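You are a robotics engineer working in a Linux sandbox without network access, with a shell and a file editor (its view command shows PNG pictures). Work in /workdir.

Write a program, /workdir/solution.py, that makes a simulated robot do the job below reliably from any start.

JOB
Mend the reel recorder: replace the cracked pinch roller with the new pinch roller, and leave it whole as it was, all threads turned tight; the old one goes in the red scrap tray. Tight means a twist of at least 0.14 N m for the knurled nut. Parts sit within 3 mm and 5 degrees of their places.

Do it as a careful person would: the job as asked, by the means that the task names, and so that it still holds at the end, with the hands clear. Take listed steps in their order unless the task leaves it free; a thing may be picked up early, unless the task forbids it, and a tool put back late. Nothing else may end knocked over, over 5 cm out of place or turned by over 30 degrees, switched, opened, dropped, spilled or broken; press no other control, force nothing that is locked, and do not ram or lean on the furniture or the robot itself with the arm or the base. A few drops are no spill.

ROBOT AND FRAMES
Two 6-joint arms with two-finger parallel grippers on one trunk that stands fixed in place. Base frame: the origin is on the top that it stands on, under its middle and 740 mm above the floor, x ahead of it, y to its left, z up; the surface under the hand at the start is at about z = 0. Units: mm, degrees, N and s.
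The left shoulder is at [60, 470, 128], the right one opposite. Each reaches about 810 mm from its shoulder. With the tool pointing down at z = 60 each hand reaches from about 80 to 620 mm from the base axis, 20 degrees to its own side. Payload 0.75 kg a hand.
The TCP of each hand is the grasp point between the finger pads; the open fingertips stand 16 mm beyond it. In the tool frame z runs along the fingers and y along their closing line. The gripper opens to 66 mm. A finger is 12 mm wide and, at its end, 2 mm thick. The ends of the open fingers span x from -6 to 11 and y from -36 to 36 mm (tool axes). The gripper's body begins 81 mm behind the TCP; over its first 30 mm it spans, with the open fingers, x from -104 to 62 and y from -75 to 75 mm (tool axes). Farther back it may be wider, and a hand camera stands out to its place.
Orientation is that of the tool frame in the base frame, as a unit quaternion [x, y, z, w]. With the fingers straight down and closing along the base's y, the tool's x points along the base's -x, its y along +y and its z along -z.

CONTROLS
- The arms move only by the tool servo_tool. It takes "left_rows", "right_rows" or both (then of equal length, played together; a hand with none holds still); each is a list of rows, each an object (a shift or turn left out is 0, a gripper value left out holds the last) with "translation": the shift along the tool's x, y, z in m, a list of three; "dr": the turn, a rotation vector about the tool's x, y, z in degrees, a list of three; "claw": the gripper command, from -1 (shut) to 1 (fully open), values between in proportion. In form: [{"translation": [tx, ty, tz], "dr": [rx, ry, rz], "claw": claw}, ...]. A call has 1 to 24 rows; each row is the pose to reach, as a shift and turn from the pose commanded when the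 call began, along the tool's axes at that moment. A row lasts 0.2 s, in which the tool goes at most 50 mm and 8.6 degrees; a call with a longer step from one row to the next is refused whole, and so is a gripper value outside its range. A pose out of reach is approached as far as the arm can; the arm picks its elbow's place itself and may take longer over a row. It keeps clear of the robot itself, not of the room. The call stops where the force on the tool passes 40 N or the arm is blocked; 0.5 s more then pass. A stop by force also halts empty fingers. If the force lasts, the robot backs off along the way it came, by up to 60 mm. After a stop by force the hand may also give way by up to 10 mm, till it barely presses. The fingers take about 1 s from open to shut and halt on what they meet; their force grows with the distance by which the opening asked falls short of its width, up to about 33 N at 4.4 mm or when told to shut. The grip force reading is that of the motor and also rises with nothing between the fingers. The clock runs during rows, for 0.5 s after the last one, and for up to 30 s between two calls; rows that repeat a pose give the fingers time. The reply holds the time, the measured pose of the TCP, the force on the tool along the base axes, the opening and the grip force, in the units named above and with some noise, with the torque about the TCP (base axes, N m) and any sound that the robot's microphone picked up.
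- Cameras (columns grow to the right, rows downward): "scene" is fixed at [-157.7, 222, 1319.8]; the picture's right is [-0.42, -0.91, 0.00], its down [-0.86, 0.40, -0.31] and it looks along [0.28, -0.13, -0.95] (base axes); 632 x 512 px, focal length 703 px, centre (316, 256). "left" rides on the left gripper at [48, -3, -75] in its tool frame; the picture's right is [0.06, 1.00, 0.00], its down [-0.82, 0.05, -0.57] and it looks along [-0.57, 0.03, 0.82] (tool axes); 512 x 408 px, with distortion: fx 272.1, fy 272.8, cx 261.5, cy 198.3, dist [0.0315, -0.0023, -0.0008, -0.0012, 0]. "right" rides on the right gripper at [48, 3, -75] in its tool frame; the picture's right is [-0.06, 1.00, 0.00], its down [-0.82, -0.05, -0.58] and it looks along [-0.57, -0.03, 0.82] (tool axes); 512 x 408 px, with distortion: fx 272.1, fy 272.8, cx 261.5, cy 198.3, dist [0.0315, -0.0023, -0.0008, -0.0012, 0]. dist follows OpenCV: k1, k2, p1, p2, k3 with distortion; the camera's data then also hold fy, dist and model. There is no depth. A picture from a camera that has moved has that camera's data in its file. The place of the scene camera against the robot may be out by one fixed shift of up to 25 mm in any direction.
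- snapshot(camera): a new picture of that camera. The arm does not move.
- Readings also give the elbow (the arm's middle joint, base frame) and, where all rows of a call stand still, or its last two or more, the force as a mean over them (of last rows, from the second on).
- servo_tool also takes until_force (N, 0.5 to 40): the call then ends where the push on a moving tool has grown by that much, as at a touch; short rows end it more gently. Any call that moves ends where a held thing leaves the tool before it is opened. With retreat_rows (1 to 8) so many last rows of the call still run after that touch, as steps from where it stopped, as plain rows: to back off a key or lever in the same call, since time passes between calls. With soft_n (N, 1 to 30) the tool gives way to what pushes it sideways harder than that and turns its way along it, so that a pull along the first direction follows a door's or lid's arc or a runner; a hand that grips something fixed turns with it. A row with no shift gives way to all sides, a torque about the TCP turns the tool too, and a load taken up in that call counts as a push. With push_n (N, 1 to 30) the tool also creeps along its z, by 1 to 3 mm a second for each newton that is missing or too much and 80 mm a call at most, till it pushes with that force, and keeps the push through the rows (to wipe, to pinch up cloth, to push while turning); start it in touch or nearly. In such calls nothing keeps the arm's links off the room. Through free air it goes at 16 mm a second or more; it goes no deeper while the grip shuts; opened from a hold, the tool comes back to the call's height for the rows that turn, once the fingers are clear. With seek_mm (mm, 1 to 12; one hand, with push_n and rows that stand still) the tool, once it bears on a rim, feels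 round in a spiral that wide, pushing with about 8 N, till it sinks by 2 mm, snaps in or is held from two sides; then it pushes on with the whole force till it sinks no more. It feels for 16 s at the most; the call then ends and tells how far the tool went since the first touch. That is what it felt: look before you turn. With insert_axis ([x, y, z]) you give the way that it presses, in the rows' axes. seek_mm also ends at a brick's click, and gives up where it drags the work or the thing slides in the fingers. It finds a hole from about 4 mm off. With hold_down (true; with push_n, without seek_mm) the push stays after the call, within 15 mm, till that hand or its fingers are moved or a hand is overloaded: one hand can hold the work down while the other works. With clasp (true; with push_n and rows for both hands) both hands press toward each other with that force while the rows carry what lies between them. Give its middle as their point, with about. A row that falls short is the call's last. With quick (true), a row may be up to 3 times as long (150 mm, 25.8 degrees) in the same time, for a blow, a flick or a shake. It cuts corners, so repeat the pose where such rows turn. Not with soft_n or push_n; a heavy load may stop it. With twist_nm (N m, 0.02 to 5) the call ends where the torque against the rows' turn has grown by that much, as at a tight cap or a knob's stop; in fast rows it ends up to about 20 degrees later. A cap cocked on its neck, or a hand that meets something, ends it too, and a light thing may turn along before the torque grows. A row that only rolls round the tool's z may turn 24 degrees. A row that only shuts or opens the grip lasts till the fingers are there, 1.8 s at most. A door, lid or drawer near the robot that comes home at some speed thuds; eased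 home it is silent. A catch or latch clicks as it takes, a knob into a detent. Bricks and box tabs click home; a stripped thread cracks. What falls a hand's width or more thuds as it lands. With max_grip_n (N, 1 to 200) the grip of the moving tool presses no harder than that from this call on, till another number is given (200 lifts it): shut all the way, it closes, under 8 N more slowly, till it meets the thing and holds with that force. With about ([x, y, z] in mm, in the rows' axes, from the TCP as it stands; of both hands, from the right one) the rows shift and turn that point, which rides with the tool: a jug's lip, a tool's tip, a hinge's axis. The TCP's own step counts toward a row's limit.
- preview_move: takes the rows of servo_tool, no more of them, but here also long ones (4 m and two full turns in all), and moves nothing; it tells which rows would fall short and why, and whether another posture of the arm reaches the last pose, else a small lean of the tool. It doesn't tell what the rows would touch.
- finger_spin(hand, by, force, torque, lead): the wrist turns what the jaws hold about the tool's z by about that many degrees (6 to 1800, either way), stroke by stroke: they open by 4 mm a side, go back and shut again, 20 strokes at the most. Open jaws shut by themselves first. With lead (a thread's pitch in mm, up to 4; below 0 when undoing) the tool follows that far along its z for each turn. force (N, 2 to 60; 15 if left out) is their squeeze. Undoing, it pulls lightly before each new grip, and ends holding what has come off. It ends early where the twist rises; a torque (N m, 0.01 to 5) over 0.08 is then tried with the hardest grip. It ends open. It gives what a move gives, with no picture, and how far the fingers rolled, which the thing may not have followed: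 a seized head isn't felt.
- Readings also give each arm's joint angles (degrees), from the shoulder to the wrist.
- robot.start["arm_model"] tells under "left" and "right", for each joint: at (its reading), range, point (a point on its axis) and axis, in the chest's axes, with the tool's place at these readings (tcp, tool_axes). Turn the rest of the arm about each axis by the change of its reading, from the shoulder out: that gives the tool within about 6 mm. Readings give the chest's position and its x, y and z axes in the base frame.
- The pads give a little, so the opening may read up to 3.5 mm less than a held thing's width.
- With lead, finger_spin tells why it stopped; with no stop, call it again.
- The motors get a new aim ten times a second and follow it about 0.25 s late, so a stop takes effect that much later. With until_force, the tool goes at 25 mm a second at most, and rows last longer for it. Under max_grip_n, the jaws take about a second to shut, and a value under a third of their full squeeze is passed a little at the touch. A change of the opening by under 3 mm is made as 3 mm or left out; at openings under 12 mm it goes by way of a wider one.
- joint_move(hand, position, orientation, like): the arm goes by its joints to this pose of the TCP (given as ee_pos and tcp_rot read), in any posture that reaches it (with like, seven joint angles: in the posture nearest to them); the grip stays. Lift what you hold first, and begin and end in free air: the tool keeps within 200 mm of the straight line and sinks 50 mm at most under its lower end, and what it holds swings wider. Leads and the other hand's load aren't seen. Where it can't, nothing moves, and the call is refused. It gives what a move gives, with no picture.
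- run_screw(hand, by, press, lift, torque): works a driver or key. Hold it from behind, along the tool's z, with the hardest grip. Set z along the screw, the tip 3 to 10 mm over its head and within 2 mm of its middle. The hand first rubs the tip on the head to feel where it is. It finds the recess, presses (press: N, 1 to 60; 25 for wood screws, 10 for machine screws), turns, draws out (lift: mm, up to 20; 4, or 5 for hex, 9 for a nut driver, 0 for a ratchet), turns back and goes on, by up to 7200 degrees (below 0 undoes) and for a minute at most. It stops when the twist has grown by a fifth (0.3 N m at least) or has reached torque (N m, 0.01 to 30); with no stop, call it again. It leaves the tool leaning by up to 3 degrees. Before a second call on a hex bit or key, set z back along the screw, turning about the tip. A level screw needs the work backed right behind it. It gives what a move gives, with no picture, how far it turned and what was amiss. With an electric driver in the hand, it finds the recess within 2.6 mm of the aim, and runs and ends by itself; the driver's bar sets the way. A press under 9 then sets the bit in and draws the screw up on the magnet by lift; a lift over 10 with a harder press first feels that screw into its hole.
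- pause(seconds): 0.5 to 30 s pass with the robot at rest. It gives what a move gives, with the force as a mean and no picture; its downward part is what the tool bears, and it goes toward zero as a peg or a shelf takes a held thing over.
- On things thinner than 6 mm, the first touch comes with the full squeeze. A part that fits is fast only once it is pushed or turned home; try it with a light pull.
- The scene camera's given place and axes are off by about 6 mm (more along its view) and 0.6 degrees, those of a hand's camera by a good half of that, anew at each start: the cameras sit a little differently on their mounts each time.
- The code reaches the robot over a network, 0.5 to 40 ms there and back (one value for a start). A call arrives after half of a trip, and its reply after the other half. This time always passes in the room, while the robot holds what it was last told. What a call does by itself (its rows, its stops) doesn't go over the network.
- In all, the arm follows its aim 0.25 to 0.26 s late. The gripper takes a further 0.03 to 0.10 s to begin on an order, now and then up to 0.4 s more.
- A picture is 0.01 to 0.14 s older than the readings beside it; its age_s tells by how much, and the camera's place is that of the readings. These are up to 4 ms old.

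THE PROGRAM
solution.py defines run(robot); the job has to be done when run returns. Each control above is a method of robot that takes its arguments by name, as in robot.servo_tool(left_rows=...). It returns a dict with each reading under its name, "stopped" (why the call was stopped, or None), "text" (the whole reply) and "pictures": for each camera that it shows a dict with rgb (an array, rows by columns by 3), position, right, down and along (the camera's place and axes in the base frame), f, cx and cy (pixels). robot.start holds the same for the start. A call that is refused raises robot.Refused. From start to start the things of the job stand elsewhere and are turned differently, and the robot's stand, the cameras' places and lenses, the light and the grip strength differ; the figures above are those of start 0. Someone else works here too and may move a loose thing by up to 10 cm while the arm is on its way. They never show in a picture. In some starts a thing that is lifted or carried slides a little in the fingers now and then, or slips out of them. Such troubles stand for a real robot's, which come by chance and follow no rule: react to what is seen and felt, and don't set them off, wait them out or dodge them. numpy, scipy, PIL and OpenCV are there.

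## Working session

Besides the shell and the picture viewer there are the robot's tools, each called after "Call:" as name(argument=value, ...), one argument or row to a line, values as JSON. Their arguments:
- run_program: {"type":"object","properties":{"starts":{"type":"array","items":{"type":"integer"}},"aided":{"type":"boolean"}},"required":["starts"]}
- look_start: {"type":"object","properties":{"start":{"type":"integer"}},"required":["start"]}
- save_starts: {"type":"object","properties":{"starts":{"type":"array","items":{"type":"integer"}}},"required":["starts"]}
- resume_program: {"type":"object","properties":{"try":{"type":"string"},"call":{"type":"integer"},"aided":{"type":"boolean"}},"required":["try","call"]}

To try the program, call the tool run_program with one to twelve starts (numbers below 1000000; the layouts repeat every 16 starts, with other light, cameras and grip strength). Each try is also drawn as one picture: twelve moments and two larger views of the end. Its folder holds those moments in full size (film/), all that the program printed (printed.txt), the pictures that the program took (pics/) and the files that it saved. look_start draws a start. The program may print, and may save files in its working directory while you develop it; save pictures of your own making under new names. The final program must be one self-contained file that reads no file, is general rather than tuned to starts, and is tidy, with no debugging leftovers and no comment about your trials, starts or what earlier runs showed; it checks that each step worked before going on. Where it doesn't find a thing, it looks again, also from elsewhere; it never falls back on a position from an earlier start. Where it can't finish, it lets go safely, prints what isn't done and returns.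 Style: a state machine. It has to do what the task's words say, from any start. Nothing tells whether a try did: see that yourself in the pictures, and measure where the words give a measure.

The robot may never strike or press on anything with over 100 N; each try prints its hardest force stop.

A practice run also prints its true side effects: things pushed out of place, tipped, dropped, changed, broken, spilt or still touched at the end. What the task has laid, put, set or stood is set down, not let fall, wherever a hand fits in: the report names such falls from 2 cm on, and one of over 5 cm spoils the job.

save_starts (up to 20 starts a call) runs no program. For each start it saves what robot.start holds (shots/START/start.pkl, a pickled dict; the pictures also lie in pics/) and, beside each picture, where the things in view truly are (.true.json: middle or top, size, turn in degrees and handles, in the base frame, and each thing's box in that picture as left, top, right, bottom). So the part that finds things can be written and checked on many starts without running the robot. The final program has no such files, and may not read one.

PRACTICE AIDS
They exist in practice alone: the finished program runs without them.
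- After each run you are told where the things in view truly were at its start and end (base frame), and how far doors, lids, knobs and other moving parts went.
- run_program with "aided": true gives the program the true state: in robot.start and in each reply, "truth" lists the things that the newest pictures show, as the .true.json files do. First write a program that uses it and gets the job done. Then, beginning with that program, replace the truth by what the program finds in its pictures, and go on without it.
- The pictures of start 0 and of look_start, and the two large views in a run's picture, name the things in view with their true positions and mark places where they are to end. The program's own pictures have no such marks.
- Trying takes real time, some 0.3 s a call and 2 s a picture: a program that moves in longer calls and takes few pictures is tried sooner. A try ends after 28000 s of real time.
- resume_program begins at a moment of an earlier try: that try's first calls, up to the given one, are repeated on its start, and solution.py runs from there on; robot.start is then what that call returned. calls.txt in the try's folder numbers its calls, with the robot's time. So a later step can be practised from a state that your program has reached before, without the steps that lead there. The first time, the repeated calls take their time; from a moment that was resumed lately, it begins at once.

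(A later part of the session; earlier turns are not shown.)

```bash
cd /workdir; cat dev/mont.py; cat /tmp/x7.py
```

```text
import sys, cv2, numpy as np
def mont(ims, out, cols=2, scale=1.0):
    ims=[cv2.imread(i) if isinstance(i,str) else i for i in ims]
    ims=[cv2.resize(i,None,fx=scale,fy=scale,interpolation=cv2.INTER_CUBIC if scale>1 else cv2.INTER_AREA) if scale!=1 else i for i in ims]
    h=max(i.shape[0] for i in ims); w=max(i.shape[1] for i in ims)
    rows=(len(ims)+cols-1)//cols
    M=np.zeros((h*rows,w*cols,3),np.uint8)
    for k,i in enumerate(ims):
        M[(k//cols)*h:(k//cols)*h+i.shape[0],(k%cols)*w:(k%cols)*w+i.shape[1]]=i
    cv2.imwrite(out,M)
if __name__=='__main__':
    mont(sys.argv[3:],'/workdir/v/a.png',int(sys.argv[1]),float(sys.argv[2]))
def run(robot):
    def rows(claw=None, t=(0,0,0), n=1):
        r=[{"translation":[x*(k+1)/n/1000 for x in t],"dr":[0,0,0]} for k in range(n)]
        if claw is not None: r[0]["claw"]=claw
        return r
    robot.snapshot(camera="right")
    robot.servo_tool(right_rows=rows(52/33-1)); robot.snapshot(camera="right")
    robot.servo_tool(right_rows=rows(61/33-1)); robot.snapshot(camera="right")
    for k in range(3):
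        robot.servo_tool(right_rows=rows(None,(0,0,-9),2)); r=robot.snapshot(camera="right")
```

```bash
cd /workdir && cmp solution.py dev/final_042.py && echo same; cd runs/045_start11/pics && python3 /workdir/dev/mont.py 3 1.0 123_right.png 125_right.png 127_right.png 130_right.png 132_right.png 134_right.png
```

```text
same
```

View /workdir/v/a.png

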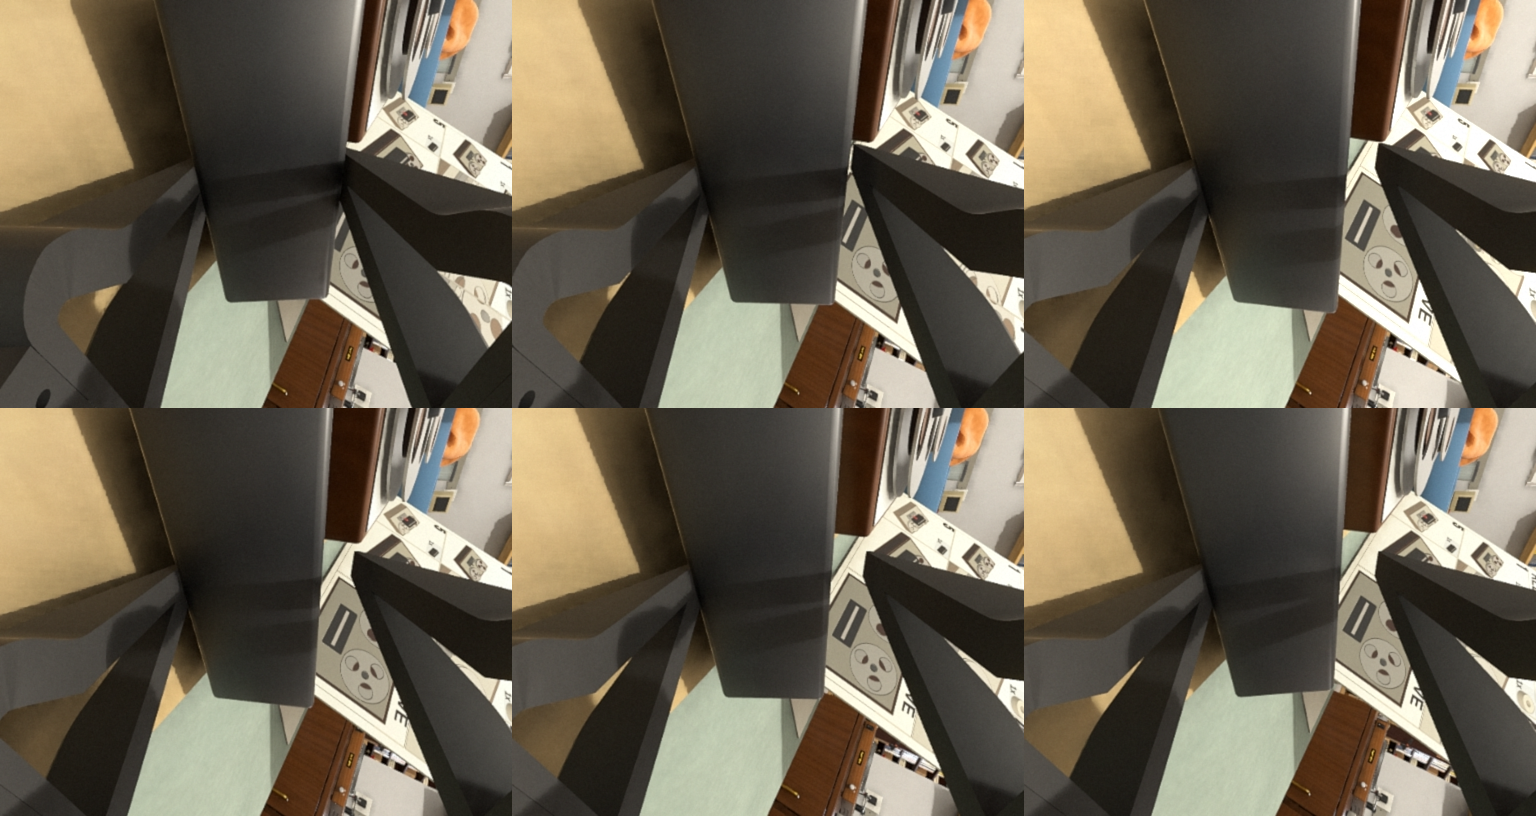

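```bash
cd /workdir/dev; wc -l src/*.py; cat src/00_head.py src/60_hands.py
```

```text
   11 src/00_head.py
  128 src/10_geometry.py
   76 src/20_shapes.py
  216 src/30_vision.py
  500 src/35_parts.py
  353 src/40_arm.py
  130 src/50_bench.py
  406 src/60_hands.py
  218 src/70_job.py
 2038 total
"""Mends the reel recorder: replaces its cracked pinch roller and puts everything back as it was.

A state machine takes off the head cover, the knurled nut and the dust washer, puts the cracked roller in the
scrap tray, and builds the recorder up again round the new roller. The arms' readings are too rough for this,
so each hand camera keeps measuring the hand against an edge model of the recorder. Units: mm, degrees, N.
"""

from collections import Counter
from enum import Enum
from itertools import combinations, product


# ---------------------------------------------------------------- handling the parts

class Hands:
    """What the two arms can do with the parts. One arm works at a time while the other is parked."""

    def __init__(self, robot, bench):
        self.robot, self.bench = robot, bench
        self.arms = [Arm(robot, side, bench.recorder) for side in ("right", "left")]
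        self.vain_searches = 0

    # --- getting about

    def travel(self, goal):
        """Carries the hand to a pose, clear of everything on the bench but no higher than that takes."""
        arm = self.arm
        start, goal = arm.tool(), arm.within_reach(goal)
        swing = np.r_[np.zeros(5), arm.heading(goal) - arm.heading(start)]
        step = step_between(nudged(start, swing), goal)
        shares = np.linspace(0, 1, int(max(np.linalg.norm(step[:3]) / 24, abs(swing[5]) / 5.5)) + 2)
        poses = [nudged(nudged(start, swing * share), step * share) for share in shares]
        underside, clearance = arm.underside(), 15 if arm.part else 25
        levels = np.array([pose[2, 3] for pose in poses])
        needed = levels + clearance - [self.bench.gap(pose, underside, 20) for pose in poses]
        run_up = np.maximum(np.abs(shares[:, None] - shares) * np.hypot(*step[:2]) - 24, 0)
        lifts = np.maximum(np.max(needed - run_up, axis=1) - levels, 0)
        if lifts[0] > 3:
            arm.move(raised(start, lifts[0]), 80)
        arm.run_through([raised(pose, lift) for pose, lift in zip(poses[1:], lifts[1:])])
        if lifts[-1] > 1:
            arm.move(goal, 60)

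    def over_board(self):
        return tips_at((150 * self.arm.sign, -10, 170), self.arm.headings.mean())

    def park(self):
        arm = self.arm
        if arm.tool()[2, 3] < 180:
            self.travel(self.over_board())
        self.travel(inverse(arm.recorder_pose()) @ hand_down((270, -370 * arm.sign, 270), 30 * arm.sign))
        arm.parked = True

    def use(self, arm):
        if arm is not self.arm and not self.arm.parked:
            self.park()
        self.arm, was_parked, arm.parked = arm, arm.parked, False
        if not arm.knows_recorder:
            self.calibrate()
        elif was_parked:
            self.travel(self.over_board())
            self.look()

    def use_best_arm(self, start, goal):
        self.use(min(self.arms, key=lambda arm: (arm.shortfall(start, 25), arm.shortfall(goal), arm is not self.arm)))

    # --- looking

    def look(self, at_recorder=False):
        self.bench.update_recorder()
        view = self.arm.look()
        if at_recorder and not view.located:
            self.arm.knows_recorder = False
            raise Trouble("the recorder is not where it was")
        return view

    def far_views(self):
        """Pictures that may show the whole recorder, each with the doubt in its camera's axes."""
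        def picture(camera):
            return View(self.robot.snapshot(camera=camera)["pictures"][camera])

        yield picture("scene"), 0.5
        for arm in self.arms:
            if not arm.parked:
                self.arm = arm
                self.park()
        yield picture("scene"), 0.5
        for arm in self.arms:
            self.arm, arm.parked = arm, False
            self.travel(inverse(arm.recorder_pose()) @ hand_down((270, -60 * arm.sign, 300), 0))
            yield picture(arm.side), 4.0
            self.park()

    def locate_recorder(self):
        """Finds the recorder from afar."""
        for view, lean in self.far_views():
            stand = self.bench.recorder.find_from_afar(view, lean)
            if stand is not None:
                break
        else:
            raise Trouble("the recorder is not to be found")
        for arm in self.arms:
            arm.expect_recorder(stand)

    def follow_recorder(self):
        """Finds the recorder again after it has been moved; all that lies round it is taken to have stayed."""
        arm, before = self.arm, self.arm.recorder_pose()
        try:
            self.locate_recorder()
            self.use(arm)
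        finally:
            shift = inverse(arm.recorder_pose()) @ before
            self.bench.shift_surroundings(upright((*shift[:2, 3], 0), yaw_of(shift)))

    def calibrate(self):
        """Looks at the recorder in several postures, which tells the errors of this arm's joints apart."""
        arm, located = self.arm, []
        for x, y, z, swing in ((60, -10, 234, 90), (50, -50, 194, 45), (20, -60, 174, 0), (40, -43, 164, 90)):
            self.travel(tips_at((x * arm.sign, y, z), 90 + swing * arm.sign))
            located.append(self.look().located)
        arm.knows_recorder = sum(located) >= 3
        if not arm.knows_recorder:
            raise Trouble(f"the {arm.side} camera does not find the recorder")

    def search(self, thing):
        """Looks for a thing from one place after another, the nearest to where it was last first."""
        for posture in thing.postures:
            posture.forget()
        last = thing.pose[:2, 3].copy()
        pole = inverse(self.arm.recorder_pose())[:2, 3]
        spots = [last] + [(x, y) for x in range(-330, 331, 110) for y in range(-140, 101, 80)]
        spots = [(x, min(y, 100)) for x, y in spots if apart((x, y - 30), pole) > 130]
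        aside, swing = ((0, 0), (40, 35), (-40, -35))[self.vain_searches % 3]
        for spot in sorted(spots, key=lambda spot: apart(spot, last))[:20]:
            viewpoint = tips_at((spot[0] + aside, spot[1] - 30, thing.search_level), 90 + swing)
            self.use(min(self.arms, key=lambda arm: arm.stretch(viewpoint) - 0.3 * (arm is self.arm)))
            self.travel(viewpoint)
            if not self.arm.part and self.arm.opening < FULL_OPENING - 3:
                self.arm.set_opening(FULL_OPENING)
            view = self.look()
            if any(shape.find(view, self.bench, spot, 130) for shape in [thing, *thing.postures]):
                return
        self.vain_searches += 1
        raise Trouble(f"the {thing.name} is not to be found")

    def finds(self, thing, within):
        """Looks at a thing afresh and tells whether it is still within so many mm of where it was."""
        before = thing.pose[:2, 3].copy()
        view = self.look(at_recorder=apart(before, POST) < 30)
        return thing.find(view, self.bench, before, 120) and apart(thing.pose[:2, 3], before) < within

    # --- taking

    def reach_for(self, part):
        """Brings the open fingers round a part, looking at each stage; False if it is not where it was."""
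        arm = self.arm
        heading, lean, opening = self.bench.way_in(arm, part)
        over = float(self.bench.heights(part.place, 8)) - part.place[2] - part.grip_level
        arm.set_opening(opening)
        self.travel(raised(part.grasp(heading, lean), over + 40))
        if not self.finds(part, 20) or (not part.mounted and self.bench.crowded(self.look(), part)):
            return False
        for rise, speed, across in ((over + 8, 60, 1.5), (0, 35, 0.6)):
            goal = raised(part.grasp(heading, lean), rise)
            arm.move(goal, speed, free=rise > 0)
            arm.settle(goal, across, 1.5 * across, 1.2 * across)
            if not self.finds(part, 4):
                return False
        return arm.settle(part.grasp(heading, lean), 1.0, 1.2, 1.0, tries=6)

    def grip(self, part, squeeze):
        arm = self.arm
        arm.set_opening(0, squeeze)
        part.take_into(arm)
        if not part.fills(arm.opening):
            raise Trouble(f"the fingers did not get hold of the {part.name}")

    def pull(self, forces):
        """Pulls the held part up with one force after another; tells whether it came."""
        arm, start = self.arm, self.arm.tool()[2, 3]
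        for force in forces:
            arm.press(-force, hold=3)
            if arm.tool()[2, 3] > start + 3.5:
                arm.part.mounted = False
                return True
        return False

    def regrip_nut(self, heading, squeeze):
        """Lets go of the nut on its post, rolls the wrist to a heading and takes the nut again."""
        arm, nut = self.arm, self.bench.nut
        if arm.part:
            self.let_go()
        arm.roll(arm.heading(arm.tool()) - heading)
        if self.finds(nut, np.inf) and not nut.mounted:
            raise Trouble("the nut has fallen off its post")
        arm.settle(nut.grasp(heading), 0.8, 1.3, 1.2)
        self.grip(nut, squeeze)
        arm.relax()

    def unscrew(self):
        """Turns the nut back, half a turn at a stroke, until it comes with a light pull."""
        arm, nut = self.arm, self.bench.nut
        for _ in range(30):
            arm.roll(-np.ptp(arm.headings), -PITCH / 2)
            if nut.place[2] > THREAD_START - 2 and self.pull([4, 4]):
                return True
            self.regrip_nut(arm.headings[0], nut.squeeze)
        return False

    def pick_up(self, part):
        """Grips a part, frees it if it is mounted, and lifts it; sets it down again if the hold is awkward."""
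        arm = self.arm
        self.grip(part, part.squeeze)
        if part.mounted:
            arm.relax()
            came = self.unscrew() if part is self.bench.nut else self.pull([5, 5, 9, 13, 17, 21, 25, 29])
            self.after_touching()
            if not came:
                raise Trouble(f"the {part.name} does not come off")
            clear = (*part.pose[:2, 3], part.clear_level)
            arm.move(part.hand_for(clear, arm.heading(arm.tool())), 35, free=False)
            self.check_hold()
        else:
            place = part.place
            arm.move(raised(arm.tool(), 15), 40, free=False)
            self.check_hold()
            if lean_of(arm.tool()) > 5:
                self.set_down(self.bench.free_spot(part, [arm], place))
            elif part.overlap < 0.6 * (part.height - part.grip_level):
                self.stand_on(place, arm.heading(arm.tool()))

    def check_hold(self):
        """Measures how the part sits in the fingers, as it may have slid."""
        part = self.arm.part
        view = self.look()
        if not part.fills(self.arm.opening):
            raise Trouble(f"the {part.name} has slipped out of the fingers")
        fit = part.fit_in_hand(view)
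        if fit.good:
            part.held = inverse(view.tool) @ fit.pose

    def take(self, part, goal):
        """Gets a part into a hand whose fingertips can reach `goal`, passing it across the deck if need be."""
        for _ in range(16):
            fallen = [posture for posture in part.postures if posture.known]
            if part.holder:
                self.use(part.holder)
                if self.arm.shortfall(goal) == min(arm.shortfall(goal) for arm in self.arms):
                    return
                both = sorted(self.arms, key=lambda arm: arm is not self.arm)
                self.set_down(self.bench.free_spot(part, both, (85 * self.arm.sign, -55)))
            elif part.known:
                self.use_best_arm(part.place, goal)
                if self.reach_for(part):
                    self.pick_up(part)
            elif fallen:
                self.set_right(part, fallen[0])
            else:
                self.search(part)
        raise Trouble(f"the {part.name} cannot be picked up")

    # --- righting a part that has fallen

    def set_right(self, part, fallen):
        """Turns it by a quarter at the most: from upside down onto a side, or from there onto its foot."""
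        self.use_best_arm(fallen.place, fallen.place)
        part.mounted = False
        try:
            if part is self.bench.cover:
                self.roll_over(fallen)
            elif fallen is part.on_rim:
                self.tip_over(fallen)
            else:
                self.stand_up(fallen)
        finally:
            part.pose = upright(fallen.place, yaw_of(fallen.pose))
            fallen.forget()

    def roll_over(self, fallen):
        """Takes the cover as it lies and stands it on the board, upright or so far over that it tips onto a face."""
        arm, back = self.arm, frame((0, 0, -45))
        arm.set_opening(FULL_OPENING)
        self.travel(self.bench.way_to_right(arm, fallen)[0] @ back)
        if not fallen.find(self.look(), self.bench, fallen.place[:2], 60):
            return
        grasp, roll, goal = self.bench.way_to_right(arm, fallen)
        self.travel(grasp @ back)
        arm.settle(grasp @ back, 2.0, 3.0, 2.0)
        arm.move(grasp, 30, free=False)
        arm.settle(grasp, 1.5, 2.0, 2.0, tries=4)
        fallen.pose = fallen.rolled(roll)
        self.grip(fallen, fallen.squeeze)
        arm.move(raised(arm.tool(), 30), 40, free=False)
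        self.travel(raised(goal, 25))
        self.look()
        arm.settle(raised(goal, 8), 3.0, 2.0, 1.5)
        arm.move(goal, 15, free=False)
        self.let_go()
        arm.move(arm.tool() @ back, 25, free=False)
        arm.move(raised(arm.tool(), 40), 50)

    def shift_to(self, part, place):
        """Moves a loose part to a place unless it is there; tells whether it then is."""
        if apart(part.place, place) > 8 and self.reach_for(part):
            self.pick_up(part)
            if part.holder:
                self.set_down(place)
        return part.known and apart(part.place, place) < 8

    def stand_up(self, disc):
        """Takes it with the hand leaning one way and sets it down leaning the other, at a corner of the deck."""
        arm = self.arm
        corner, heading = np.array([112 * arm.sign, -78, DECK_TOP]), arm.headings.mean()
        if self.shift_to(disc, corner):
            grasp = disc.grasp(heading, 31)
            arm.set_opening(disc.width + 12)
            self.travel(raised(grasp, 25))
            self.look()
            arm.move(grasp, 30, free=False)
            arm.settle(grasp, 1.0, 1.2, 1.5)
            self.grip(disc, disc.squeeze)
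            arm.move(raised(arm.tool(), 25), 40, free=False)
            goal = tips_at(corner, heading, -52)
            goal = raised(goal, DECK_TOP - carry(goal @ disc.held, disc.body)[:, 2].min())
            arm.move(raised(goal, 25), 40)
            arm.settle(raised(goal, 5), 2.0, 1.5, 1.2)
            arm.move(goal, 15, free=False)
            self.let_go()
            arm.move(raised(arm.tool(), 40), 50, free=False)
            arm.move(tips_at(corner + [0, 0, 85], heading))

    def tip_over(self, standing):
        """Pushes it over with the shut fingers, at a place with room all round."""
        arm = self.arm
        if self.shift_to(standing, self.bench.free_spot(standing, [arm], standing.place)) and self.reach_for(standing):
            way, grasp = standing.toward_foot(self.look()), arm.tool()
            arm.move(raised(grasp, 28), 50)
            arm.set_opening(0)
            for shift, rise, speed in ((-18, 28, 50), (-18, 10, 30), (5, 10, 15), (5, 50, 50)):
                arm.move(nudged(raised(grasp, rise), np.r_[shift * way, 0, 0, 0]), speed, free=False)

    # --- putting

    def after_touching(self):
        for arm in self.arms:
            arm.allow_for_sliding(1.0)

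    def let_go(self):
        arm, part = self.arm, self.arm.part
        arm.relax()
        part.leave_hand()
        arm.set_opening(min(max(arm.opening, part.width - 2) + 16, FULL_OPENING))

    def lower(self, place, heading):
        """Lowers the held part straight onto a seat, wiggling it where it catches."""
        arm, part = self.arm, self.arm.part
        drop = part.place[2] - place[2] + 1
        for level in np.linspace(part.place[2], place[2] - 1, int(drop / 6.5) + 2)[1:]:
            centre = np.array([*place[:2], level])
            arm.move(part.hand_for(centre, heading), 20, free=False)
            for _ in range(3):
                if part.place[2] > level + 1.9:
                    arm.run_through([part.hand_for(centre + (x, y, 0), heading + swing) for x, y, swing in part.WIGGLE],
                                    free=False)
            if part.place[2] > level + 3.2:
                return

    def stand_on(self, place, heading):
        """Stands the held part on the flat place just under it, and looks where it has come to rest."""
        arm, part = self.arm, self.arm.part
        just_over = part.hand_for(np.add(place, (0, 0, 5)), heading)
        arm.move(just_over, 40, free=False)
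        arm.settle(just_over, 2.0, 1.5, 1.2)
        arm.move(part.hand_for(np.add(place, (0, 0, -1)), heading), 20, free=False)
        self.let_go()
        arm.move(raised(arm.tool(), part.height + 12), 60, free=False)
        self.finds(part, 10)

    def set_down(self, place):
        heading = self.arm.part.usual_heading(self.arm)
        self.travel(self.arm.part.hand_for(np.add(place, (0, 0, 22)), heading))
        self.check_hold()
        self.stand_on(place, heading)

    def put_aside(self, part, across, back):
        """Lays a part on the board, on the side of the arm that takes it."""
        self.take(part, part.over_seat)
        self.set_down(self.bench.free_spot(part, [self.arm], (across * self.arm.sign, back)))

    def bring_home(self, part, rest, heading, slack=1.8):
        """Lines the held part up over its seat and lowers it until its foot is within `slack` of the level `rest`."""
        arm = self.arm
        self.travel(part.hand_for((*part.seat[:2], part.clear_level), heading))
        for _ in range(4):
            for across in (1.2, 0.4):
                self.check_hold()
                just_over = part.hand_for((*part.seat[:2], part.entry_level + 3), heading)
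                arm.move(just_over, 40)
                arm.settle(just_over, across, 1.2, 1.5 * across)
            self.lower((*part.seat[:2], rest), heading)
            self.after_touching()
            self.check_hold()
            if apart(part.place, part.seat) < 2 and part.place[2] < rest + slack:
                part.mounted = True
                return
            arm.move(part.hand_for((*part.seat[:2], part.clear_level), heading), 35, free=False)
        raise Trouble(f"the {part.name} does not go onto its seat")

    def leave_on_seat(self):
        """Lets go of a part and draws the hand up; it counts as seated only once it has been seen so."""
        part = self.arm.part
        self.let_go()
        self.arm.move(raised(self.arm.tool(), part.clear_level - part.seat[2]), 50, free=False)
        part.known = False
        if not self.finds(part, np.inf):
            self.search(part)
```

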